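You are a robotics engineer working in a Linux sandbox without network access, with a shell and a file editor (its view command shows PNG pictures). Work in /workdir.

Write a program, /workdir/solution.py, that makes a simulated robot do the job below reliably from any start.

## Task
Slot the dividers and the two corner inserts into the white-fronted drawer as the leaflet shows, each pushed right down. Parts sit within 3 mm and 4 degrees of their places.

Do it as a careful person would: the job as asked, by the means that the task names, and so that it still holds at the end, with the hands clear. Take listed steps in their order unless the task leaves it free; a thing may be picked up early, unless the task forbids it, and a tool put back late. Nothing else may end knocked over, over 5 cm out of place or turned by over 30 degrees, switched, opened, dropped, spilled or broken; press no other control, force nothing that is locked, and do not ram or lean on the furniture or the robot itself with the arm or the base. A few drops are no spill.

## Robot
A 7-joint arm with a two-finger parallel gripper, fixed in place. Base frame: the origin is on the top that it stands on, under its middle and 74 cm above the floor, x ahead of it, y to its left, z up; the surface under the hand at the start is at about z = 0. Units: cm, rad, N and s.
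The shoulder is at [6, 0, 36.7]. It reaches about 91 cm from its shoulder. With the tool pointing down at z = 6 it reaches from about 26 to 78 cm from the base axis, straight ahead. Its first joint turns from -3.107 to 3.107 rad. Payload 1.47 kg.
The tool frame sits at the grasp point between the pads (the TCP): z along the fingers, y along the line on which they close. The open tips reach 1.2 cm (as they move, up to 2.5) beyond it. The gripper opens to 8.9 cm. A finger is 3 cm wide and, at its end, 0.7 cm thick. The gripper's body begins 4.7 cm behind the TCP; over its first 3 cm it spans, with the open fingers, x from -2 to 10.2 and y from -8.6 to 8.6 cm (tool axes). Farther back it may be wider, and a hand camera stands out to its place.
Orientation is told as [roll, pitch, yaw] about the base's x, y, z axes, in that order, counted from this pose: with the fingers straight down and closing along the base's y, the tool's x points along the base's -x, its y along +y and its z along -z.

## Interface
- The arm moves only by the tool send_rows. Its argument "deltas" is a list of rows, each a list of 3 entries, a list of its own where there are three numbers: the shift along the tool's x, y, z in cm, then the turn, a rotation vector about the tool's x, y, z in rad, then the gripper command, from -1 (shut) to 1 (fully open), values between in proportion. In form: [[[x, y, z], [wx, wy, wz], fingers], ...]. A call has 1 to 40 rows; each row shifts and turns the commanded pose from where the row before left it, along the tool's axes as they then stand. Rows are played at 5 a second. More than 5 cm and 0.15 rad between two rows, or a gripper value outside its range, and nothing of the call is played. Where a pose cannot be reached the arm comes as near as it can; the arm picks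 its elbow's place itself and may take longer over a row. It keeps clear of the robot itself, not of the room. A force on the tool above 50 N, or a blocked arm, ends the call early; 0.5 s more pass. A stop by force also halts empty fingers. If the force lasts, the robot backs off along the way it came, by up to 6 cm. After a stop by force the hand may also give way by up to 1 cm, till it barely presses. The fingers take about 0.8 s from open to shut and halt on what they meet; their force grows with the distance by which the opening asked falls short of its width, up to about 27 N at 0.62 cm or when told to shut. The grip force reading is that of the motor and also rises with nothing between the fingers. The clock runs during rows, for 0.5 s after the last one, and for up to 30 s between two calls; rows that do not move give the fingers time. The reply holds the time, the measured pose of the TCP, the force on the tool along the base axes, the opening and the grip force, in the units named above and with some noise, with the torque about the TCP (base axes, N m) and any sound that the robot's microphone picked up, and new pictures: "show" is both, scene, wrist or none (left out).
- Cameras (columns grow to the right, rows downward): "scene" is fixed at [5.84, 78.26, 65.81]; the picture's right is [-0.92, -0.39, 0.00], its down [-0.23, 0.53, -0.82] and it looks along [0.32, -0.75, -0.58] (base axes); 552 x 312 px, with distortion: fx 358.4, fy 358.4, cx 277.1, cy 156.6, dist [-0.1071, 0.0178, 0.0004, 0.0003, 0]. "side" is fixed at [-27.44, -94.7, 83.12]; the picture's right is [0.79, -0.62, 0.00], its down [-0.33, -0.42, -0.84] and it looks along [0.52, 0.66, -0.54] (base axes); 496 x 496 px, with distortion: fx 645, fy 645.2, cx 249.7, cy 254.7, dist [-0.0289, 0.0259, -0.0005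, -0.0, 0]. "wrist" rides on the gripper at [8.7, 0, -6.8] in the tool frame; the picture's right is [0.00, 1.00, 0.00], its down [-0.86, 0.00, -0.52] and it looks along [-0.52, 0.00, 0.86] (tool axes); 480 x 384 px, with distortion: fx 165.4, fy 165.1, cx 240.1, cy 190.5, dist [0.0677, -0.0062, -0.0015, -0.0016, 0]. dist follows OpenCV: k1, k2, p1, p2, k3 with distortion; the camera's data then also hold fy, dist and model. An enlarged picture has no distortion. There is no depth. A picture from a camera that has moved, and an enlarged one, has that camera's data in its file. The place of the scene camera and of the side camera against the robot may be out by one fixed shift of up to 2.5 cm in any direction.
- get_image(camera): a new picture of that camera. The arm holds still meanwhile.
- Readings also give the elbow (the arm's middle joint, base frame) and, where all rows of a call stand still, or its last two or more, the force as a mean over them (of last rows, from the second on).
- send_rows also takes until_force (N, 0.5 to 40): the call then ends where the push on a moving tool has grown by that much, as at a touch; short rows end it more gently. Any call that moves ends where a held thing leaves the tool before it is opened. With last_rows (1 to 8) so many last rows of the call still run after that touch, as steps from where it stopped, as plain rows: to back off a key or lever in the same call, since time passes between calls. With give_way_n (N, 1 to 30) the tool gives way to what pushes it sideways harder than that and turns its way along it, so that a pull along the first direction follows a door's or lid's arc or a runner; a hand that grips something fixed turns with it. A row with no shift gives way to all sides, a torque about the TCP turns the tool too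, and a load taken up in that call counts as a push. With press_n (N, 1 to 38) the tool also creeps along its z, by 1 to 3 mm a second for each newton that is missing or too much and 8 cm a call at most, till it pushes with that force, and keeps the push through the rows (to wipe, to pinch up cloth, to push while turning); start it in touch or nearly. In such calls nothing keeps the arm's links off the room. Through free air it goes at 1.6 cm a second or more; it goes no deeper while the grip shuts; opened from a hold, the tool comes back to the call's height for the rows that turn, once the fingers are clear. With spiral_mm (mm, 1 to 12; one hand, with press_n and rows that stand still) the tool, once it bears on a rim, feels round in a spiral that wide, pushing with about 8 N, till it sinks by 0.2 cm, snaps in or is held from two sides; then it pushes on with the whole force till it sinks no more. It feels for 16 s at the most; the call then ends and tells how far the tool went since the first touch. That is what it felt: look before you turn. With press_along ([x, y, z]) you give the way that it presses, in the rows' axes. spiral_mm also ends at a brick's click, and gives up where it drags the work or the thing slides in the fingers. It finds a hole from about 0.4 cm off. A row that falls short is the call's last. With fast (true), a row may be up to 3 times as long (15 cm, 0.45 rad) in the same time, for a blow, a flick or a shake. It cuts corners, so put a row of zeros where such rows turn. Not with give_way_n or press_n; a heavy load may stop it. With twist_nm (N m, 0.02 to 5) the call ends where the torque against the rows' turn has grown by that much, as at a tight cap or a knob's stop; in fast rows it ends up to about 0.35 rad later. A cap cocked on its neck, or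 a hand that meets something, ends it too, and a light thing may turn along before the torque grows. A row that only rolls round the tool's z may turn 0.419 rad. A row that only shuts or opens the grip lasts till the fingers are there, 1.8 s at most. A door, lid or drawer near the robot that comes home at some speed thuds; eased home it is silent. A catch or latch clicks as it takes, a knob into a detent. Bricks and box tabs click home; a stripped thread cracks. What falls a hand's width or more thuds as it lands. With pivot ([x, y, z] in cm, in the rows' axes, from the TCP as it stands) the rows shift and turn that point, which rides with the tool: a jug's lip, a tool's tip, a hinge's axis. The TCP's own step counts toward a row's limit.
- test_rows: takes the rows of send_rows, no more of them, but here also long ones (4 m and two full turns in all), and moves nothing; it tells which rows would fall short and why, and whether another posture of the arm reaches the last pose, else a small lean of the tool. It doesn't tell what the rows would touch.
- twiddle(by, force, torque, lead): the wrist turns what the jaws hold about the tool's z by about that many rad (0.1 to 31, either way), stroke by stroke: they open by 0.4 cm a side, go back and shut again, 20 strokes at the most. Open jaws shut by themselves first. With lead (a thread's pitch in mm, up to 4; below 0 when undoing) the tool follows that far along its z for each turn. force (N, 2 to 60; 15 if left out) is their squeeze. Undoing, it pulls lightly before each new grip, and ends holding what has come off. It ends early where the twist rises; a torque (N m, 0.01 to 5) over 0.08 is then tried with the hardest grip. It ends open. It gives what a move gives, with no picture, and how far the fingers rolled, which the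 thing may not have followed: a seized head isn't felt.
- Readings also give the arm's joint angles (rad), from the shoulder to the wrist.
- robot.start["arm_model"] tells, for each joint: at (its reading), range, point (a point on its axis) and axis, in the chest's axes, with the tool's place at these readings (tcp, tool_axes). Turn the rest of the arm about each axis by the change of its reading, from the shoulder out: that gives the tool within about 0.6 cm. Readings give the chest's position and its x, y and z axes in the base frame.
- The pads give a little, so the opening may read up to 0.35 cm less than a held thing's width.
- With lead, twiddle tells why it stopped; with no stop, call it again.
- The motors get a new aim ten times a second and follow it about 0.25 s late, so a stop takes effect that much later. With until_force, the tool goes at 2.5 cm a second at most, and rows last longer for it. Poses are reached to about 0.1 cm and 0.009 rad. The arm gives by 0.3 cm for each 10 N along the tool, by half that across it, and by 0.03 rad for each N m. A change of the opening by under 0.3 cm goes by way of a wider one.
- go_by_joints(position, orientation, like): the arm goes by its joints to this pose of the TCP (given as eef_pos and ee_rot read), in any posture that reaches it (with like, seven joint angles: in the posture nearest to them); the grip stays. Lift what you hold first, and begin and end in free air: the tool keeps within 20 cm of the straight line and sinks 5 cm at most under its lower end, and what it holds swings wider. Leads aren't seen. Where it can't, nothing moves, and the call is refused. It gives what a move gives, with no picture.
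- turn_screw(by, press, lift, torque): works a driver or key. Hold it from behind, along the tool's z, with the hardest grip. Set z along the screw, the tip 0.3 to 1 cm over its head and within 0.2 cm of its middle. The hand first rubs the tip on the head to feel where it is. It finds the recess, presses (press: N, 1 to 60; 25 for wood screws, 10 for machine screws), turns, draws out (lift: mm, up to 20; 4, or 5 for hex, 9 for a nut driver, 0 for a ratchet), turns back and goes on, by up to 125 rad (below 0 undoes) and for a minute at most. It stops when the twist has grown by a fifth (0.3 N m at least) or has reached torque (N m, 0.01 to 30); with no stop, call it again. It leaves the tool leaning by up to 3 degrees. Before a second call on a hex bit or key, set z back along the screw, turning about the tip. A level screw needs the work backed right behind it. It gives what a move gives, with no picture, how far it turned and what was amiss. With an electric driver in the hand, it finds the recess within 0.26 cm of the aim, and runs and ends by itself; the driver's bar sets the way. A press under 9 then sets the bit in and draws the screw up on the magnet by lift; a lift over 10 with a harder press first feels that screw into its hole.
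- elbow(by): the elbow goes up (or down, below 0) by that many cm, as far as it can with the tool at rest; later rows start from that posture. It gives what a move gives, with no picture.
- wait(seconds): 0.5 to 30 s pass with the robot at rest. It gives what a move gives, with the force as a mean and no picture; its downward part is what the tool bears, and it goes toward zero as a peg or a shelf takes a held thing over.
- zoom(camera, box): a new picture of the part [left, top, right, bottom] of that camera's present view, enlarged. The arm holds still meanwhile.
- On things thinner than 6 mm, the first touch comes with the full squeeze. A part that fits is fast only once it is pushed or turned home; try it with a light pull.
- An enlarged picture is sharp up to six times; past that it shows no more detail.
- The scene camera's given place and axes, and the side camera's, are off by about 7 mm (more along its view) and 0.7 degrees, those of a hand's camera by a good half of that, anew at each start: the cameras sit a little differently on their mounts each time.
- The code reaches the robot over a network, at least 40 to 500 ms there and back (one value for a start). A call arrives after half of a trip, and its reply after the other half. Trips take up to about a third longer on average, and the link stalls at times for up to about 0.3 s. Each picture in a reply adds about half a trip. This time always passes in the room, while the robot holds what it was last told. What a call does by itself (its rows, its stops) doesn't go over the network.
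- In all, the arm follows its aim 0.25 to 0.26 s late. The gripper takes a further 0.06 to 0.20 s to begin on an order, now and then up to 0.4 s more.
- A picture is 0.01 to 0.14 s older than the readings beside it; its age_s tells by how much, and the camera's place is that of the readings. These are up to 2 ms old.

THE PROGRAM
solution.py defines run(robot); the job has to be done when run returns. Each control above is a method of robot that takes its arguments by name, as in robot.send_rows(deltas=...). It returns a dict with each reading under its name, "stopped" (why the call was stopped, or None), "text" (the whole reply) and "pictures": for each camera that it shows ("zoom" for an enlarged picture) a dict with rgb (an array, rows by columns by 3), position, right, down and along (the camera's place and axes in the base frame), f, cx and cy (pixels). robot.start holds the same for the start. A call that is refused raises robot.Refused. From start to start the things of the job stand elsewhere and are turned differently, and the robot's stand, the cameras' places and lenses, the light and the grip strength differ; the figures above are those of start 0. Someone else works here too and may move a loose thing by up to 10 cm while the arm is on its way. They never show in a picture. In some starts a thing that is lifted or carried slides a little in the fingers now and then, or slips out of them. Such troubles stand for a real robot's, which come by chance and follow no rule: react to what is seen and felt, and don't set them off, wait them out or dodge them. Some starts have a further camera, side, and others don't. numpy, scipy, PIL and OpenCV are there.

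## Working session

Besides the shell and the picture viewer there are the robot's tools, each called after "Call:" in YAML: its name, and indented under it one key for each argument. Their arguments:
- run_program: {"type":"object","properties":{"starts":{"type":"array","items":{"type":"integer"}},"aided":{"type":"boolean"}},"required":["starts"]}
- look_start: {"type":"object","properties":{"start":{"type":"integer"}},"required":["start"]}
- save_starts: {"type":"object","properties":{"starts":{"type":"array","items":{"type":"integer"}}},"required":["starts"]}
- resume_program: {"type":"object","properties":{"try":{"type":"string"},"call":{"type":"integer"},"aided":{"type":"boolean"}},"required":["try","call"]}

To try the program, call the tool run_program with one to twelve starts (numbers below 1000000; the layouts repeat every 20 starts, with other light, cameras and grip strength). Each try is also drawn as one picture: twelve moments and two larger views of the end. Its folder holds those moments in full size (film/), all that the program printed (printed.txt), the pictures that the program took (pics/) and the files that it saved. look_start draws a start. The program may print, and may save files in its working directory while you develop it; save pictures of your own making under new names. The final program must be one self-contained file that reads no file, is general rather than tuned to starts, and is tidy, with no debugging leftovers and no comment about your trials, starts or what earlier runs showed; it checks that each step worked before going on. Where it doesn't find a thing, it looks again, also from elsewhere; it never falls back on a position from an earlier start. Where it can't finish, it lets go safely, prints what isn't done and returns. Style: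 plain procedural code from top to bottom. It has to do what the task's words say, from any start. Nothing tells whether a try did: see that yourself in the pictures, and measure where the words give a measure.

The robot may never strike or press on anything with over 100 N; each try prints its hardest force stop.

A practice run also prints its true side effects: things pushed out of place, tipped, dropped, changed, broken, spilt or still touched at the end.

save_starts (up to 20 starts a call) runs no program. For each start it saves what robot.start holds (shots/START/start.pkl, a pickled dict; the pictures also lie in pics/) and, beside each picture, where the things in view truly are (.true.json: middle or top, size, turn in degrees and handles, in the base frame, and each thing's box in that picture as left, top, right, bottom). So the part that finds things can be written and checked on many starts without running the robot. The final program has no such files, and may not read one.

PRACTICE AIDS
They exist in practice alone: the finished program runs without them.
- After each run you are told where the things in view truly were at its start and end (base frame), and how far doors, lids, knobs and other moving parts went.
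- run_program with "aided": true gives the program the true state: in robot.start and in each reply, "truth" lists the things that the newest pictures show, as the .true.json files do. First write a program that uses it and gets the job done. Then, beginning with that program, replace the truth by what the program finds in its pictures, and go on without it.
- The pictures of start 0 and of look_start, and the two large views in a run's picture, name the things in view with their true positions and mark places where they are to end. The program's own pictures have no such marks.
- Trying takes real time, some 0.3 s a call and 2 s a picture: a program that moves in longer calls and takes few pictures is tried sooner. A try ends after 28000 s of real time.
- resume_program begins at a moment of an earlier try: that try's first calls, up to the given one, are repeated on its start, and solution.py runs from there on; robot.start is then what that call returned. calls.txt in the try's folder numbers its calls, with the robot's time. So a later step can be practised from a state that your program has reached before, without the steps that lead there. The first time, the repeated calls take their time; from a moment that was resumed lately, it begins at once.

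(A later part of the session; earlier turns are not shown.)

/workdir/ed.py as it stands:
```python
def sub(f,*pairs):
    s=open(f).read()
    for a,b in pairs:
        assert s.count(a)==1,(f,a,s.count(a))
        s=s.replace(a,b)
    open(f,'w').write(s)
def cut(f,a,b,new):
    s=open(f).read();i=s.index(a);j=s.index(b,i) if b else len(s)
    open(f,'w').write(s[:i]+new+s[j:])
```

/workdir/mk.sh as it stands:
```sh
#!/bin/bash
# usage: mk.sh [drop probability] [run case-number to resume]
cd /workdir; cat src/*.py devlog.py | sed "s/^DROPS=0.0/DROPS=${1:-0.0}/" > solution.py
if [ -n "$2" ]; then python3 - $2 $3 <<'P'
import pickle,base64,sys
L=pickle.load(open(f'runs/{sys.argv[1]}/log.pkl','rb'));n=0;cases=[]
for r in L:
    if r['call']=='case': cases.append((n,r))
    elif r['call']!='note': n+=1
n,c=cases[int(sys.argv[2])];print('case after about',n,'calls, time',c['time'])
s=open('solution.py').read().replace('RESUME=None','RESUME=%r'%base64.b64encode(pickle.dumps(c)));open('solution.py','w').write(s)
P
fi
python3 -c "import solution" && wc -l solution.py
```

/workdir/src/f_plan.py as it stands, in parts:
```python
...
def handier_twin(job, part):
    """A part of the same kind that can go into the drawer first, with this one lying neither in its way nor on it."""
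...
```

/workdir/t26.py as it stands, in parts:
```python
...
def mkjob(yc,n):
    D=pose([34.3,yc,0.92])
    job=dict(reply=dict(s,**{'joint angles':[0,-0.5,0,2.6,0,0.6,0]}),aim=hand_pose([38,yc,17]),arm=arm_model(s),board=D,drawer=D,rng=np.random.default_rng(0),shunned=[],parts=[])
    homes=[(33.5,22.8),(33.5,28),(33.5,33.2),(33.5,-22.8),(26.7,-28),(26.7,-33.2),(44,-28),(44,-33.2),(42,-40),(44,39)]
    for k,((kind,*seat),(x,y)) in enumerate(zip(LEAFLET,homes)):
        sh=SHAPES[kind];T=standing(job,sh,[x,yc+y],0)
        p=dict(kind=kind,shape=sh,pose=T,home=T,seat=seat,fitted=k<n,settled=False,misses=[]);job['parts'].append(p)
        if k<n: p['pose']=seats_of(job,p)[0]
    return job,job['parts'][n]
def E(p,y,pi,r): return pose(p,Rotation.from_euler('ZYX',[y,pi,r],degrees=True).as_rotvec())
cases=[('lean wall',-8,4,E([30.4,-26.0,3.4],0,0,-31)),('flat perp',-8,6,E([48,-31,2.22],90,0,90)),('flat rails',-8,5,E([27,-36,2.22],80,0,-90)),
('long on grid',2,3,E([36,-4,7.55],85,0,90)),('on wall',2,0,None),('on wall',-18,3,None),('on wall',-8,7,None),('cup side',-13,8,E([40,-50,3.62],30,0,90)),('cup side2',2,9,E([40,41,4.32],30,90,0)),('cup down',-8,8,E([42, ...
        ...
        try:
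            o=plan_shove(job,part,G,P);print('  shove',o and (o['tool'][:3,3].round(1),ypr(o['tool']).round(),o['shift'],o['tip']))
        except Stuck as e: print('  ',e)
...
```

View /workdir/v/a.png

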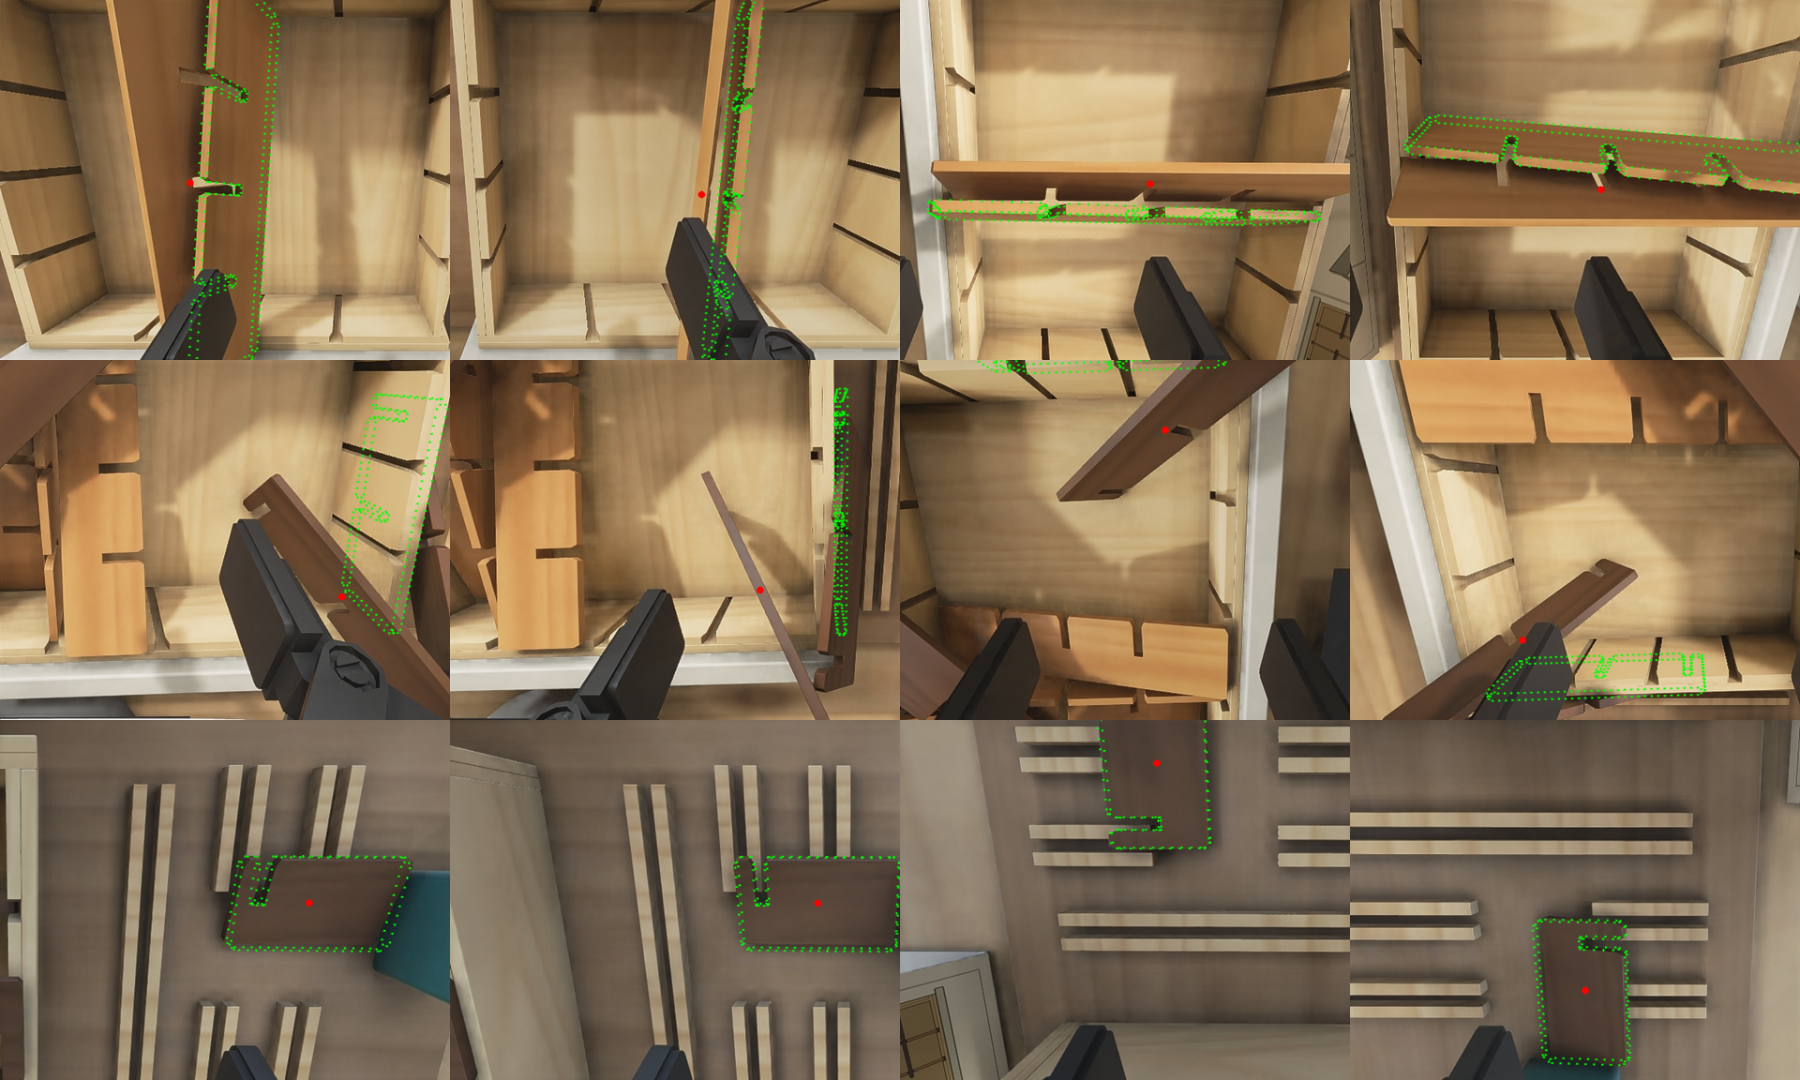

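View /workdir/v/b.png

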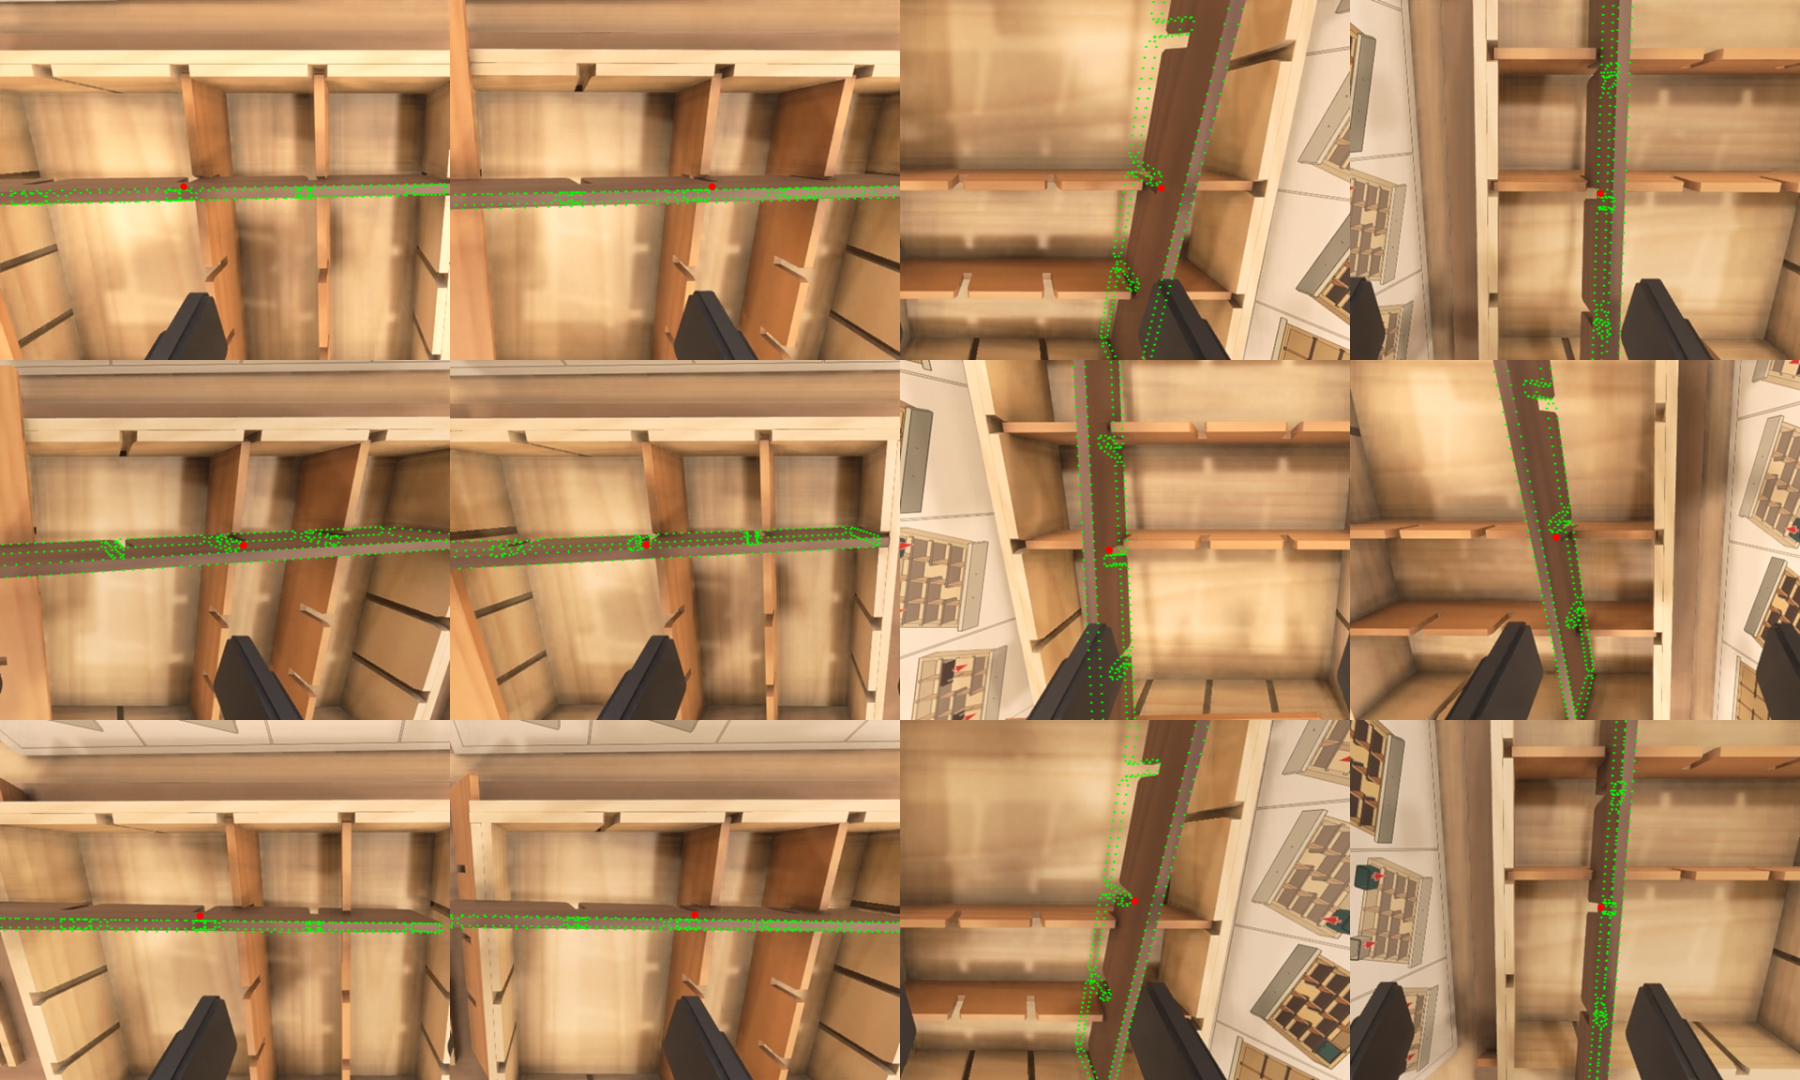

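```bash
cd /workdir && python3 - <<'P'
from ed import *
sub('t26.py',("home=T,seat=seat,fitted=k<n,settled=False","home=T,seat=seat if k<=n else None,fitted=k<n,settled=k>n"),
("cases=[(","cases=[('s41',-18,0,E([33.4,7.05,2.22],0,0,90)),('s41 last',-18,2,E([33.4,7.05,2.22],0,0,90)),('long by medium',2,3,E([33.5,-22.8,2.22],0,0,90)),('s34',-8,5,E([27.4,-33.4,4.68],90,0,0)),("),
("            o=plan_shove","            print('  twin',handier_twin(job,part) is not None);o=plan_shove"))
P
export OMP_NUM_THREADS=1 OPENBLAS_NUM_THREADS=1; ./mk.sh; (timeout 550 python3 t26.py > o1.txt 2>&1); sed 's/\[(\[.*\])\]//; s/array//g; s/  */ /g' o1.txt | cut -c1-200
```

```text
1735 solution.py
== s41 lengthwise clear -0.1 [] 6.3
Traceback (most recent call last):
 File "/workdir/t26.py", line 27, in <module>
 print(' twin',handier_twin(job,part) is not None);o=plan_shove(job,part,G,P);print(' shove',o and (o['tool'][:3,3].round(1),ypr(o['tool']).round(),o['shift'],o['tip']))
 ~~~~~~~~~~~~^^^^^^^^^^
 File "/workdir/src/f_plan.py", line 184, in handier_twin
 if clearance(points, [inside, above]).min() > 0 and any(insertions(job, twin)):
 ~~~^^^^^^^^^^^^^^^^^^^^^^^
 File "/workdir/src/f_plan.py", line 153, in insertions
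 yield grasp, max(seats_of(job, part), key=lambda seat: (seat @ grasp["tool"])[:3, 0] @ inward)
 ~~~~~~~~^^^^^^^^^^^
 File "/workdir/src/e_world.py", line 59, in seats_of
 x, y, yaw = part["seat"]
 ^^^^^^^^^
TypeError: cannot unpack non-iterable NoneType object
```

```bash
cd /workdir && wc -l src/*.py devlog.py && cat src/a_geo.py src/f_plan.py
```

```text
  304 src/a_geo.py
  127 src/b_see.py
  193 src/c_find.py
  258 src/d_arm.py
  212 src/e_world.py
  254 src/f_plan.py
  301 src/g_job.py
   86 devlog.py
 1735 total
"""Fit the dividers and the corner inserts into the white-fronted drawer.

All things are found with the hand camera, by fitting models of the kit to its
pictures. Lengths are in cm. A pose is a 4 x 4 matrix. The drawer's frame has
its origin under the middle of the inside, on the board that it stands on, with
x away from the white front and z up.
"""
from functools import lru_cache
from itertools import islice

import cv2
import numpy as np
from scipy.ndimage import gaussian_filter1d, map_coordinates
from scipy.optimize import least_squares
from scipy.spatial.transform import Rotation

PI = np.pi
X, Y, Z = np.eye(3)

# The widest opening of the fingers, and heights at which the empty hand and a carried part clear all on the board.
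OPEN, ALOFT, CARRY_HEIGHT = 8.9, 16.0, 10.8

# The drawer, and about how high the top of its board is.
BOARD_TOP = 0.9
INNER_X, INNER_Y, WALL, RIM, FLOOR = 12.0, 15.0, 1.3, 7.0, 0.8
FRONT_X, FRONT_Y, FRONT_TOP = -15.0, 17.5, 8.2
PITCH_X, PITCH_Y, GROOVE, GROOVE_DEPTH = 6.0, 7.5, 0.68, 0.6

# The parts. A divider's x runs along it, away from the end that goes into the wall.
THICK, HEIGHT = 0.6, 5.5
CUP = np.array([6.8, 5.4, 6.2])
DIVIDERS = {  # length, places of the notches, edge that they open to, colour
    "lengthwise": (24.9, (-6.0, 0.0, 6.0), 1, "orange"),
    "long": (30.9, (-7.5, 0.0, 7.5), -1, "walnut"),
    "medium": (16.8, (-0.45, 7.05), -1, "walnut"),
    "short": (9.3, (3.3,), -1, "walnut"),
}

# Where along each part the fingers have room once it is in the drawer, the best place first.
HANDLES = {"lengthwise": (0.0, -4.0, 4.0), "long": (2.3, -2.3, 5.1), "medium": (1.9, -2.8, 4.7),
           "short": (-0.5, -2.0, 1.0), "teal": (0.0,), "white": (0.0,)}

# Brightness, warmth and redness, as sums of the logarithms of red, green and blue.
TONES = np.array([[1 / 3, 1 / 3, 1 / 3], [1, 0, -1], [1, -2, 1]])

# Tones against those of the board, in shade and in light: means, spreads, and how the warmth fades with brightness.
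COLOURS = [
    ("orange", (0.00, 0.32, -0.028), (0.24, 0.075, 0.033), 0.1),
    ("orange", (0.41, 0.20, -0.059), (0.14, 0.055, 0.024), 0.3),
    ("walnut", (-0.47, 0.03, 0.070), (0.20, 0.065, 0.022), 0.0),
    ("walnut", (-0.03, -0.01, 0.059), (0.16, 0.050, 0.016), 0.1),
    ("white", (0.38, -0.31, 0.000), (0.35, 0.065, 0.020), 0.1),
    ("teal", (-0.33, -0.79, -0.355), (0.33, 0.160, 0.120), 0.15),
    ("board", (-0.30, 0.00, 0.008), (0.20, 0.055, 0.016), 0.0),
    ("board", (0.10, 0.00, 0.000), (0.22, 0.035, 0.014), 0.0),
    ("maple", (0.10, 0.165, -0.105), (0.22, 0.050, 0.028), 0.0),
    ("maple", (0.48, -0.02, -0.088), (0.24, 0.055, 0.025), 0.24),
    ("other", (-0.20, -0.07, -0.040), (1.00, 0.300, 0.150), 0.0),
]

# The leaflet's steps in their order: part, x and y of its middle, turn of its x.
LEAFLET = [
    ("lengthwise", 0.0, -7.5, 0.0),
    ("lengthwise", 0.0, 0.0, 0.0),
    ("lengthwise", 0.0, 7.5, 0.0),
    ("long", 6.0, 0.0, PI / 2),
    ("medium", 0.0, 7.05, -PI / 2),
    ("medium", -6.0, -7.05, PI / 2),
    ("short", -6.0, 10.8, -PI / 2),
    ("short", 0.0, -10.8, PI / 2),
    ("teal", 9.15, -11.4, PI / 2),
    ("white", 9.15, 11.4, -PI / 2),
]


# ---------------------------------------------------------------- poses

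def pose(place=(0, 0, 0), turn=(0, 0, 0)):
    """Pose from a place and a rotation vector. Stacks of them give a stack."""
    place, turn = np.broadcast_arrays(np.asarray(place, float), np.asarray(turn, float))
    T = np.zeros(place.shape[:-1] + (4, 4))
    T[..., :3, :3] = Rotation.from_rotvec(turn.copy()).as_matrix()
    T[..., :3, 3] = place
    T[..., 3, 3] = 1
    return T


def frame(place, axes):
    """Pose from a place and three axes that may be rounded."""
    u, _, vt = np.linalg.svd(np.array(axes, float).T)
    T = pose(place)
    T[:3, :3] = u @ vt
    return T


def inv(T):
    return np.linalg.inv(T)


def carry(T, points):
    """Points given in the frame T, as seen from the frame that T is given in."""
    return np.asarray(points, float) @ np.swapaxes(T[..., :3, :3], -1, -2) + (
        T[:3, 3] if T.ndim == 2 else T[:, None, :3, 3])


def turn_of(T):
    return Rotation.from_matrix(T[:3, :3]).as_rotvec()


def unit(v):
    return v / (np.linalg.norm(v, axis=-1, keepdims=True) + 1e-12)


def raised(T, height):
    return pose(height * Z) @ T


def turned(T, turn):
    """The pose T turned where it is, by a rotation vector in the base frame."""
    return pose(T[:3, 3], turn) @ pose(-T[:3, 3]) @ T


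def tilt_of(T):
    """The angle between a frame's z and the vertical."""
    return np.arccos(np.clip(T[..., 2, 2], -1, 1))


def slant_of(tool):
    """The angle between the fingers and straight down."""
    return PI - tilt_of(tool)


def yaw_of(T):
    return np.arctan2(T[1, 0], T[0, 0])


def hand_pose(place, yaw=0.0, pitch=0.0, roll=0.0):
    """Fingers down, camera toward yaw. At a pitch of 0.54 the camera looks straight down."""
    yaw, pitch, roll = (np.multiply.outer(angle, axis) for angle, axis in ((yaw, Z), (pitch, Y), (roll, X)))
    return pose(place, yaw) @ pose(turn=PI * X) @ pose(turn=pitch) @ pose(turn=roll)


def backed(tool, distance):
    """The tool's pose drawn back along its fingers."""
    return tool @ pose(-distance * Z)


# ---------------------------------------------------------------- shapes

def edge(start, end, face=0 * Z, flank=0 * Z, bright=0 * Z):
    """An edge with, where they are known, the normals of its two faces and the way to its brighter side."""
    return np.array([start, end, face, flank, bright], float)


def sample_edges(edges, step=0.6):
    samples = []
    for a, b, *ways in edges:
        n = max(2, int(np.linalg.norm(b - a) / step))
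        samples += [(a + (b - a) * (k + 0.5) / n, unit(b - a), *ways) for k in range(n)]
    return dict(zip(("points", "along", "face", "flank", "bright"), np.array(samples).transpose(1, 0, 2)))


def box(corner, other):
    return np.minimum(corner, other), np.maximum(corner, other)


def fill_boxes(boxes, step):
    """Points spread evenly through boxes."""
    points = []
    for lo, hi in np.array(boxes, float):
        counts = np.maximum(np.rint((hi - lo) / step), 1).astype(int)
        points += [lo + (hi - lo) * (np.array(cell) + 0.5) / counts for cell in np.ndindex(*counts)]
    return np.array(points)


def cover_boxes(boxes, step):
    """Points spread over the faces of boxes."""
    points = []
    for lo, hi in boxes:
        lines = [np.linspace(a, b, 2 + int((b - a) / step)) for a, b in zip(lo, hi)]
        grid = np.stack(np.meshgrid(*lines), -1).reshape(-1, 3)
        points.append(grid[((grid == lo) | (grid == hi)).any(1)])
    return np.vstack(points)


def drawer_shape():
    a, b = INNER_X, INNER_Y
    edges = [edge([x, -16.5, FRONT_TOP], [x, 16.5, FRONT_TOP]) for x in (FRONT_X, -a - WALL)]
    edges.append(edge([a + WALL, -b, RIM], [a + WALL, b, RIM]))
    boxes = [box([FRONT_X, -FRONT_Y, 0], [-a - WALL, FRONT_Y, FRONT_TOP]), box([-a, -b, 0], [a, b, FLOOR])]
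    for s in (-1, 1):
        edges.append(edge([-a, s * (b + WALL), RIM], [a, s * (b + WALL), RIM], bright=-s * Y))
        for out, run, half, span, pitch in ((s * X, Y, a, b, PITCH_Y), (s * Y, X, b, a, PITCH_X)):
            stops = [-span - WALL, -pitch, 0, pitch, span + WALL]
            outer = (half + WALL) * out + RIM * Z
            boxes.append(box((half + GROOVE_DEPTH) * out + stops[0] * run, outer + stops[-1] * run))
            for u0, u1 in zip(stops, stops[1:]):
                boxes.append(box(half * out + (u0 + GROOVE / 2) * run, outer + (u1 - GROOVE / 2) * run))
                edges.append(edge(half * out + (max(u0, -span) + 0.8) * run + RIM * Z,
                                  half * out + (min(u1, span) - 0.8) * run + RIM * Z))
            for u in stops[1:-1]:
                for e in (-1, 1):
                    foot = half * out + (u + e * GROOVE / 2) * run
                    edges.append(edge(foot + 1.6 * Z, foot + 6.0 * Z, bright=e * run))
    return dict(sample_edges(edges), boxes=np.array(boxes), colour="maple", cup=False)


def divider_shape(length, notches, side, colour):
    a, t, h, c, n = length / 2, THICK / 2, HEIGHT / 2, 0.3, GROOVE / 2
    outline = [(a - c, h), (a, h - c), (a, c - h), (a - c, -h), (c - a, -h), (-a, c - h), (-a, h - c), (c - a, h)]
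    for u in notches:
        outline += [(u - n - 0.18, h), (u - n, h - 0.4), (u - n, 0), (u + n, 0), (u + n, h - 0.4), (u + n + 0.18, h)]
    edges = []
    for (u0, v0), (u1, v1) in zip(outline, outline[1:] + outline[:1]):
        edges.append(edge([u0, -t, side * v0], [u0, t, side * v0]))
        if np.hypot(u1 - u0, v1 - v0) > 0.75 or v0 == v1 == 0:
            out = np.array([v0 - v1, 0, side * (u1 - u0)])
            edges += [edge([u0, y, side * v0], [u1, y, side * v1], y * Y, out) for y in (-t, t)]
    stops = [-a - n, *notches, a + n]
    boxes = [box([-a, -t, 0], [a, t, -side * h])]
    boxes += [box([u0 + n, -t, 0], [u1 - n, t, side * h]) for u0, u1 in zip(stops, stops[1:])]
    return dict(sample_edges(edges, 0.5), boxes=np.array(boxes), body=fill_boxes(boxes, 1.6),
                half=np.array([a, t, h]), colour=colour, cup=False)


def cup_shape(colour):
    """An insert: a cup with round corners that is narrower at its foot."""
    a, b, h = CUP / 2
    wall, taper = 0.25, 0.27
    edges, boxes = [], [box([0.4 - a, 0.4 - b, -h], [a - 0.4, b - 0.4, wall - h])]
    for out, run, half, span in ((X, Y, a, b), (-X, Y, a, b), (Y, X, b, a), (-Y, X, b, a)):
        for inset, z, flank, bright in ((0, h, out, 0 * Z), (wall, h, -out, out), (taper, -h, out, 0 * Z)):
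            middle, reach = (half - inset) * out + z * Z, (span - inset - 0.55) * run
            edges.append(edge(middle - reach, middle + reach, z * Z, flank, bright))
        beside = np.cross(Z, out)
        corner = (half - 0.13) * out + (span - 0.13) * beside
        edges.append(edge(corner + h * Z, corner - taper * (out + beside) - h * Z, out, beside))
        for inset, z in ((0.1, h), (0.3, -h)):
            reach = (span - inset - 0.3) * run
            boxes.append(box((half - inset) * out - reach, (half - inset - 0.15) * out + reach + z * Z))
    return dict(sample_edges(edges, 0.4), boxes=np.array(boxes), body=fill_boxes(boxes, 2.2),
                half=CUP / 2, colour=colour, cup=True)


SHAPES = {name: divider_shape(*sizes) for name, sizes in DIVIDERS.items()}
SHAPES.update(drawer=drawer_shape(), teal=cup_shape("teal"), white=cup_shape("white"))


def tip_reach(opening):
    """How far the fingertips stand beyond the TCP."""
    return np.sqrt(5.5 ** 2 - (opening / 2 - 0.9) ** 2) - 3.0


def hand_boxes(opening):
    """The wrist, the gripper, its camera, its knuckles and its fingers as boxes in the tool's frame."""
    y, z = opening / 2, tip_reach(opening)
    swing = 0.45 + np.arcsin((y - 0.9) / 5.5)
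    out = 3.6 + 5.6 * np.sin(swing)
    boxes = [([-4.2, -5.8, -30.0], [4.2, 5.8, -9.0]), ([-2.2, -5.4, -9.0], [2.2, 5.4, -4.7]),
             ([6.9, -1.6, -10.5], [11.8, 1.6, -6.2]), ([-1.1, -out, -9.0], [1.1, out, 5.6 * np.cos(swing) - 8.6])]
    for lo, hi in (([-1.55, y, z - 4.0], [1.55, y + 0.72, z]), ([-0.95, y, z - 4.0], [0.95, y + 1.3, z - 1.1]),
                   ([-1.6, y, z - 5.0], [1.6, y + 1.8, z - 3.9]), ([-1.6, y, z - 8.0], [1.6, y + 4.1, z - 5.0])):
        boxes += [(lo, hi), ([lo[0], -hi[1], lo[2]], [hi[0], -lo[1], hi[2]])]
    return np.array(boxes, float)


@lru_cache
def hand_points(opening):
    boxes = hand_boxes(opening)
    return np.vstack([cover_boxes(boxes[:1], 2.0), cover_boxes(boxes[1:4], 1.0), cover_boxes(boxes[4:], 0.75)])


def clearance(points, bodies, far=1.0):
    """About how far each point is from the bodies (pose, boxes), up to far. It is below 0 inside them."""
    flat = points.reshape(-1, 3)
    gap, (x, y, z) = np.full(len(flat), far), flat.T.copy()
    for T, boxes in bodies:
        lo, hi = boxes[:, 0].min(0), boxes[:, 1].max(0)
        middle, reach = carry(T, (lo + hi) / 2), np.abs(T[:3, :3]) @ ((hi - lo) / 2 + far)
        near = np.flatnonzero((z < middle[2] + reach[2]) & (abs(y - middle[1]) < reach[1]) & (abs(x - middle[0]) < reach[0]))
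        if len(near):
            local = carry(inv(T), flat[near]).T.copy()
            gaps = [np.maximum(lo[:, None] - local, local - hi[:, None]).max(0) for lo, hi in boxes]
            gap[near] = np.minimum(gap[near], np.min(gaps, 0))
    return gap.reshape(points.shape[:-1])


def ray_entry(eye, rays, T, boxes, shrink=0.0):
    """At what multiple of each ray it first enters one of the boxes of a body at T (inf if never)."""
    start = carry(inv(T), eye)
    rays = rays @ T[:3, :3]
    rays = np.where(np.abs(rays) < 1e-9, 1e-9, rays)

    def span(lo, hi, some):
        t0, t1 = (lo + shrink - start) / some, (hi - shrink - start) / some
        return np.minimum(t0, t1).max(1), np.maximum(t0, t1).min(1)

    near, far = span(boxes[:, 0].min(0), boxes[:, 1].max(0), rays)
    index = np.flatnonzero((near < far) & (far > 0))
    first = np.full(len(rays), np.inf)
    for lo, hi in boxes:
        near, far = span(lo, hi, rays[index])
        first[index] = np.where((near < far) & (near > 0), np.minimum(first[index], near), first[index])
    return first


# ---------------------------------------------------------------- planning
# A grasp holds "tool", the tool's pose in the part's frame as the fingers come round it, "held", the part's pose in
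# the tool's frame once they have shut, and their "opening" and "width" before and after.

def room(tools, opening, bodies, stride=1):
    """The least gap between the hand and the bodies at each of the tool's poses."""
    return clearance(carry(np.array(tools), hand_points(opening)[::stride]), bodies).min(1)


def hand_fits(tools, opening, bodies, stride=1):
    """At which of the tool's poses the hand keeps off the bodies. Its tips may just touch what is under them."""
    return room(raised(np.array(tools), 0.2), opening, bodies, stride) > 0.17


def hover_over(tool):
    return at_least(ALOFT, backed(tool, 4.5))


def can_reach(tool, grasp, bodies):
    """Whether the hand has room to come to this pose of the tool, and to open and shut there."""
    way = path_through(tool, [backed(tool, 4.5), hover_over(tool)], 1.0)
    return hand_fits([tool], grasp["width"], bodies).all() and hand_fits(way, grasp["opening"], bodies).all()


def fits_at(shape, T, bodies):
    return clearance(carry(raised(T, 0.2), shape["points"]), bodies).min() > 0.03


def usual_grasps(part):
    """Grasps by which a part can go straight into the drawer, the best first."""
    _, b, c = part["shape"]["half"]
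    extra, depths = (1.8, (0.3, -0.9)) if part["shape"]["cup"] else (1.2, (0.7,))
    spots = [(x, 0, c - depth) for x in HANDLES[part["kind"]] for depth in depths]
    tools = [(rank, hand_pose(spot, yaw)) for rank, spot in enumerate(spots) for yaw in (0, PI)]
    return [dict(tool=tool, held=inv(tool), opening=2 * b + extra, width=2 * b, cost=rank) for rank, tool in tools]


def other_grasps(job, shape, T, count=150):
    """Grasps from all sides of a part that lies as in the pose T. The surer ones cost less."""
    rng, grasps = job["rng"], []
    for side in pose(turn=Rotation.create_group("O").as_rotvec()):
        a, b, c = np.round(np.abs(side[:3, :3].T) @ shape["half"], 2)
        up = np.clip((T @ side)[2, :3], -1, 1)
        if 2 * b > OPEN - 1.5 or up[2] < -0.15 or abs(up[1]) > (1 if b < 1 else 0.8):
            continue
        for opening in np.minimum(2 * b + np.array([1.0, 1.8, 2.8]), OPEN):
            x = rng.uniform(-1, 1, count) * max(a - 1.0, 0.5)
            depth = np.exp(rng.uniform(np.log(0.45 if c < 1 else 1.2), np.log(3.0), count))
            pitch = np.arctan2(-up[0], abs(up[2]) + 0.1) * rng.choice([1, 1, 0.5, 0], count)
            pitch = np.clip(pitch + rng.normal(0, 0.45, count) * (rng.random(count) < 0.5), -0.85, 0.85)
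            roll = np.clip(-np.arcsin(up[1]) * rng.choice([1, 1, 0.5, 0], count), -0.5, 0.5)
            inner = np.minimum(depth / 2, c)
            places = np.stack([x, 0 * x, c - inner], 1)
            advance = pose(np.outer(depth - inner + b * np.abs(np.sin(roll)) - tip_reach(2 * b), Z))
            tools = side @ hand_pose(places, 0, pitch, roll) @ advance
            held = inv(tools if c < 1 else side @ hand_pose(places, 0, pitch, 0) @ advance)
            play, slant = room(tools, opening, [block(np.eye(4), shape)], 3), slant_of(T @ tools)
            costs = (0.7 * slant ** 2 + 0.8 * abs(roll) + 0.04 * abs(x) + 0.08 * cramp(job["arm"], T @ tools)
                     - 0.6 * np.log(np.minimum(depth, 2.2)) - 0.8 * play)
            grasps += [dict(tool=tools[k], held=held[k], opening=opening, width=2 * b, cost=costs[k])
                       for k in np.flatnonzero((play > 0.25) & (slant < 1.2))]
    return grasps


def sift(grasps, T, bodies):
    """The grasps of a part at the pose T for which, at a first look, the hand has room."""
    for key in ("width", "opening"):
        sizes, tools = np.array([grasp[key] for grasp in grasps]), np.array([grasp["tool"] for grasp in grasps])
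        keep = np.zeros(len(grasps), bool)
        for size in set(sizes):
            keep[sizes == size] = hand_fits(T @ tools[sizes == size], size, bodies, 7)
        grasps = [grasp for grasp, fits in zip(grasps, keep) if fits]
    return grasps


def upright_places(job, part):
    """Other poses in which a part would stand ready to go into the drawer: a divider in a rack, a cup on the board."""
    shape, bodies = part["shape"], obstacles(job, part)
    homes = [other["home"] for other in job["parts"] if other["home"] is not None
             and not (shape["cup"] or other["shape"]["cup"]) and other["shape"]["half"][0] > shape["half"][0] - 3.1]
    spots = [carry(job["board"], [x, y, 0]) for x in (-2, 8, -10) for y in (-39, 39)]
    places = ([turned(home, turn * Z) for home in homes for turn in (0, PI)]
              or [standing(job, shape, spot, yaw) for spot in spots for yaw in np.arange(4) * PI / 2])
    now = np.zeros((4, 4)) if part["pose"] is None else part["pose"]
    return [T for T in places if np.linalg.norm((T - now)[:3, 2:] * [3, 1]) > 1 and fits_at(shape, T, bodies)
            and any(can_reach(T @ grasp["tool"], grasp, bodies) for grasp in usual_grasps(part))]


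def resting_places(job, part):
    """Lists of poses to set a part down in: first upright, then such that further grasps can set it upright.

    Those are, for a cup, on its side, and for a divider, flat on a wall of the drawer or about to topple over.
    """
    shape, upright = part["shape"], upright_places(job, part)
    if shape["cup"]:
        lying = [raised(T, shape["half"][k] - shape["half"][2]) @ pose(turn=PI / 2 * axis)
                 for T in upright for k, axis in ((1, X), (0, Y))]
        return upright, [T for T in lying if T[:3, 2] @ unit(T[:3, 3]) < -0.5]
    walls = ((3.2, INNER_Y + 0.7, 0), (3.2, -INNER_Y - 0.7, 0), (INNER_X + 0.65, 0, PI / 2))
    on_wall = [job["drawer"] @ pose([x, y, RIM + THICK / 2], (yaw + turn) * Z) @ pose(turn=PI / 2 * X)
               for x, y, yaw in walls for turn in (0, PI)]
    onward = [next(regrasps(job, part, T, other_grasps(job, shape, T), upright), None) for T in on_wall]
    costs = [pair[0]["cost"] if pair else np.inf for pair in onward]
    on_wall = [T @ pose(turn=turn * Z) for T, cost in zip(on_wall, costs) if cost < min(costs) + 0.25 for turn in (0, PI)]
    toppling = [job["board"] @ pose([-0.8, y, 2.9], turn * X) for y in (25, 28, 31, -25, -28) for turn in (-2.25, 2.25)]
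    return upright, on_wall, toppling


def missed(part, tool):
    """Whether the hand has twice failed to move the part from about this pose."""
    near = 0.7 * len(part["misses"])
    return sum(np.linalg.norm((tool - T)[:3, 3]) < near and tool[:3, 2] @ T[:3, 2] > 0.97 for T in part["misses"]) > 1


def can_set_down(shape, grasp, end, bodies):
    tool = end @ inv(grasp["held"])
    return slant_of(tool) < 1.0 and fits_at(shape, end, bodies) and can_reach(tool, grasp, bodies)


def carry_plans(shape, grasp, start, end):
    """Lists of the tool's poses that take a part from start up, turn it, and take it across and down to the end."""
    grip, reach = inv(grasp["held"]), shape["half"][0]
    spot = [np.clip(start[0, 3], 15 + reach, 55 - reach), start[1, 3], 0]
    first, second = (pose(spot - T[:3, 3]) @ T for T in (start, end))
    points = np.vstack([shape["points"], carry(grip, hand_points(grasp["width"]))])
    plans = []
    for way in ways(first, second):
        path = np.array(path_through(raised(start, -start[2, 3]), [first, *way, raised(end, -end[2, 3])], 3.0))
        height = max(CARRY_HEIGHT - carry(path, points)[..., 2].min(), start[2, 3] + 1.5)
        plans.append([start @ grip, *(raised(path, height) @ grip), end @ grip])
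    return plans


def choose(job, part, T, pairs):
    """Of pairs of a grasp of a part at T and a pose to take it to, the first that is easy for the arm, with its plans."""
    options = []
    for grasp, end in islice(pairs, 10):
        plans = carry_plans(part["shape"], grasp, T, end)
        options.append(dict(grasp, end=end, plans=plans, cost=plan_route(job, hover_over(T @ grasp["tool"]), plans)[2]))
        if options[-1]["cost"] < 0.5:
            break
    return min((option for option in options if option["cost"] < 2), key=lambda option: option["cost"], default=None)


def insertions(job, part):
    """Pairs of a grasp and a seat for a part that is about upright."""
    T, bodies = part["pose"], obstacles(job, part)
    for grasp in sorted(usual_grasps(part), key=lambda grasp: grasp["cost"] + 0.1 * abs(yaw_of(T @ grasp["tool"]))):
        if tilt_of(T) < 0.45 and can_reach(T @ grasp["tool"], grasp, bodies) and not missed(part, T @ grasp["tool"]):
            inward = (job["drawer"] - seats_of(job, part)[0])[:3, 3] if part["shape"]["cup"] else X + 0.1 * Y
            yield grasp, max(seats_of(job, part), key=lambda seat: (seat @ grasp["tool"])[:3, 0] @ inward)


def regrasps(job, part, T, grasps, ends):
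    """Pairs of one of the grasps of a part at the pose T, and one of the ends that it can be set down in."""
    bodies, ends = obstacles(job, part), np.reshape(ends, (-1, 4, 4))
    grasps = [grasp for grasp in grasps if not missed(part, T @ grasp["tool"])]
    slants = np.array([slant_of(ends @ inv(grasp["held"])).min(initial=PI) for grasp in grasps])
    grasps = [grasps[k] for k in np.argsort([grasp["cost"] for grasp in grasps] + 0.7 * slants ** 2) if slants[k] < 1.0]
    for grasp in sift(grasps, T, bodies)[:60]:
        if can_reach(T @ grasp["tool"], grasp, bodies):
            near = sorted(ends, key=lambda end: np.linalg.norm((end - T)[:3, 3]) + 5 * abs(yaw_of(end @ inv(grasp["held"]))))
            yield from islice(((grasp, end) for end in near if can_set_down(part["shape"], grasp, end, bodies)), 1)


def plan_regrasp(job, part, T, grasps, places):
    """A way to move a part from the pose T to one of its resting places, if there is one."""
    for ends in places[:3 if tilt_of(T) > 2 else 2]:
        if option := choose(job, part, T, regrasps(job, part, T, grasps, ends)):
            return option
    return None


def handier_twin(job, part):
    """A part of the same kind that can go into the drawer first, with this one lying neither in its way nor on it."""
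    points = carry(part["pose"], part["shape"]["points"])
    inside = job["drawer"], np.array([box([-INNER_X - 0.8, -INNER_Y - 0.8, 0], [INNER_X + 0.8, INNER_Y + 0.8, 40])])
    for twin in job["parts"]:
        if twin["kind"] == part["kind"] and twin["seat"] is None and twin["settled"]:
            a, b, c = twin["shape"]["half"]
            above = twin["pose"], np.array([box([-a, -b, c - 0.3], [a, b, 40])])
            if clearance(points, [inside, above]).min() > 0 and any(insertions(job, twin)):
                return twin
    return None


def pushes(job, shape, T, way, count=8000):
    """Poses of the shut hand just behind a part that is to slide along a way, the surer ones first."""
    rng, heading = job["rng"], pose(T[:3, 3], np.arctan2(way[1], way[0]) * Z)
    points = carry(inv(heading) @ T, shape["points"])
    rear = points[points[:, 0] < points[:, 0].min() + 2.5]
    quarters = rng.integers(4, size=count)
    tips = rng.uniform(rear.min(0) - [0, 1.6, 0.8], rear.max(0) + [0, 1.6, -0.3], (count, 3))
    tips[:, 0] = rear[:, 0].min() - np.where(quarters % 2, 0.75, 1.55) - rng.uniform(0.3, 1.0, count)
    pitch, roll = rng.normal(0, 0.3, (2, count)) * (rng.random((2, count)) < 0.4)
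    tools = backed(hand_pose(tips, quarters * PI / 2, pitch, roll), tip_reach(0))
    before, later = (clearance(carry(inv(pose(ahead * X) @ tools), rear), [(np.eye(4), hand_boxes(0))]).min(1)
                     for ahead in (0, 1.5))
    costs = 0.3 * (abs(tips[:, 1]) + tips[:, 2] + cramp(job["arm"], heading @ tools)) + abs(pitch) + abs(roll) + 2 * later
    return heading @ tools[[k for k in np.argsort(costs) if before[k] > 0.35 and later[k] < -0.3]]


def perches(job, shape, T, way, count=600):
    """Poses of the shut hand with its tips on top of a part that is to be tipped toward a way, the surer ones first."""
    rng, points = job["rng"], carry(T, cover_boxes(shape["boxes"], 0.4))
    spots = (points[rng.integers(len(points), size=count)] + rng.normal(0, 0.5, (count, 3))) * [1, 1, 0]
    tools = hand_pose(spots, np.arctan2(way[1], way[0]) + rng.integers(4, size=count) * PI / 2)
    under = np.all(np.abs(carry(inv(tools), points)[..., :2]) < [1.5, 0.7], -1) & (points[:, 2] > points[:, 2].max() - 0.3)
    tools[:, 2, 3] = points[:, 2].max() + tip_reach(0)
    costs = 0.2 * np.abs((spots - T[:3, 3]) @ T[:3, 0]) - np.log(under.sum(1) + 1)
    return tools[[k for k in np.argsort(costs) if under[k].sum() > 3]]


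def slides(job, part):
    """Shifts by which a part can slide on the board, the shorter ones first."""
    T, bodies = part["pose"], obstacles(job, part)
    points = carry(raised(T, 0.1), part["shape"]["points"])
    angles = [yaw + k * PI / 2 for yaw in (yaw_of(job["drawer"]), yaw_of(T)) for k in range(4)]
    angles = angles[:4] if abs(np.sin(2 * (angles[4] - angles[0]))) < 0.05 else angles
    for distance in np.arange(2.5, 20, 1.5):
        for angle in angles:
            way = np.array([np.cos(angle), np.sin(angle), 0])
            path = pose(np.outer(np.arange(0, distance + 0.1, 0.5), way))
            path[:, 2, 3] = np.minimum(np.arange(len(path)) * 0.12, 0.9) * (abs(T[2, 1]) > 0.9)
            clashes = (clearance(carry(path, points), bodies) < -0.1).sum(1)
            x, y, _ = (inv(job["board"]) @ path[-1] @ T)[:3, 3]
            if clashes.max() <= clashes[0] + 4 and abs(x + 0.8) < 16.5 and abs(y) < 42:
                yield distance * way


def plan_stroke(job, part, shift, tip):
    """Where to put the shut fingers to push a part by a shift, or to tip it over that way, if they have room."""
    shape, T, bodies, way = part["shape"], part["pose"], obstacles(job, part), unit(shift)
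    tools, shift = (perches(job, shape, T, way), 4 * way) if tip else (pushes(job, shape, T, way), shift + 0.7 * way)
    for tool in tools[hand_fits(tools, 0, bodies, 3)][:30] if len(tools) else []:
        stroke = path_through(hover_over(tool), [backed(tool, 4.5), tool, pose(shift) @ tool], 1.0)
        if not missed(part, tool) and hand_fits(stroke, 0, bodies).all() and plan_route(job, stroke[0], [stroke])[2] < 1:
            return dict(tool=tool, shift=shift, tip=tip)
    return None


def plan_shove(job, part, grasps, places):
    """A stroke that slides a part to where it can be grasped, else one that tips it over, else any that moves it."""
    T, shifts, tried = part["pose"], list(slides(job, part)), []
    for shift in shifts:
        if all(unit(shift) @ way < 0.999 for way in tried) and plan_regrasp(job, part, pose(shift) @ T, grasps, places):
            tried.append(unit(shift))
            if option := plan_stroke(job, part, shift, False):
                return option
    tries = [(shift, True) for shift in shifts[:4] if abs(unit(shift) @ T[:3, 1]) > 0.9 and not part["shape"]["cup"]]
    tries += [(shift, False) for shift in job["rng"].permutation(shifts[:14])]
    return next(filter(None, (plan_stroke(job, part, *each) for each in tries)), None)
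```

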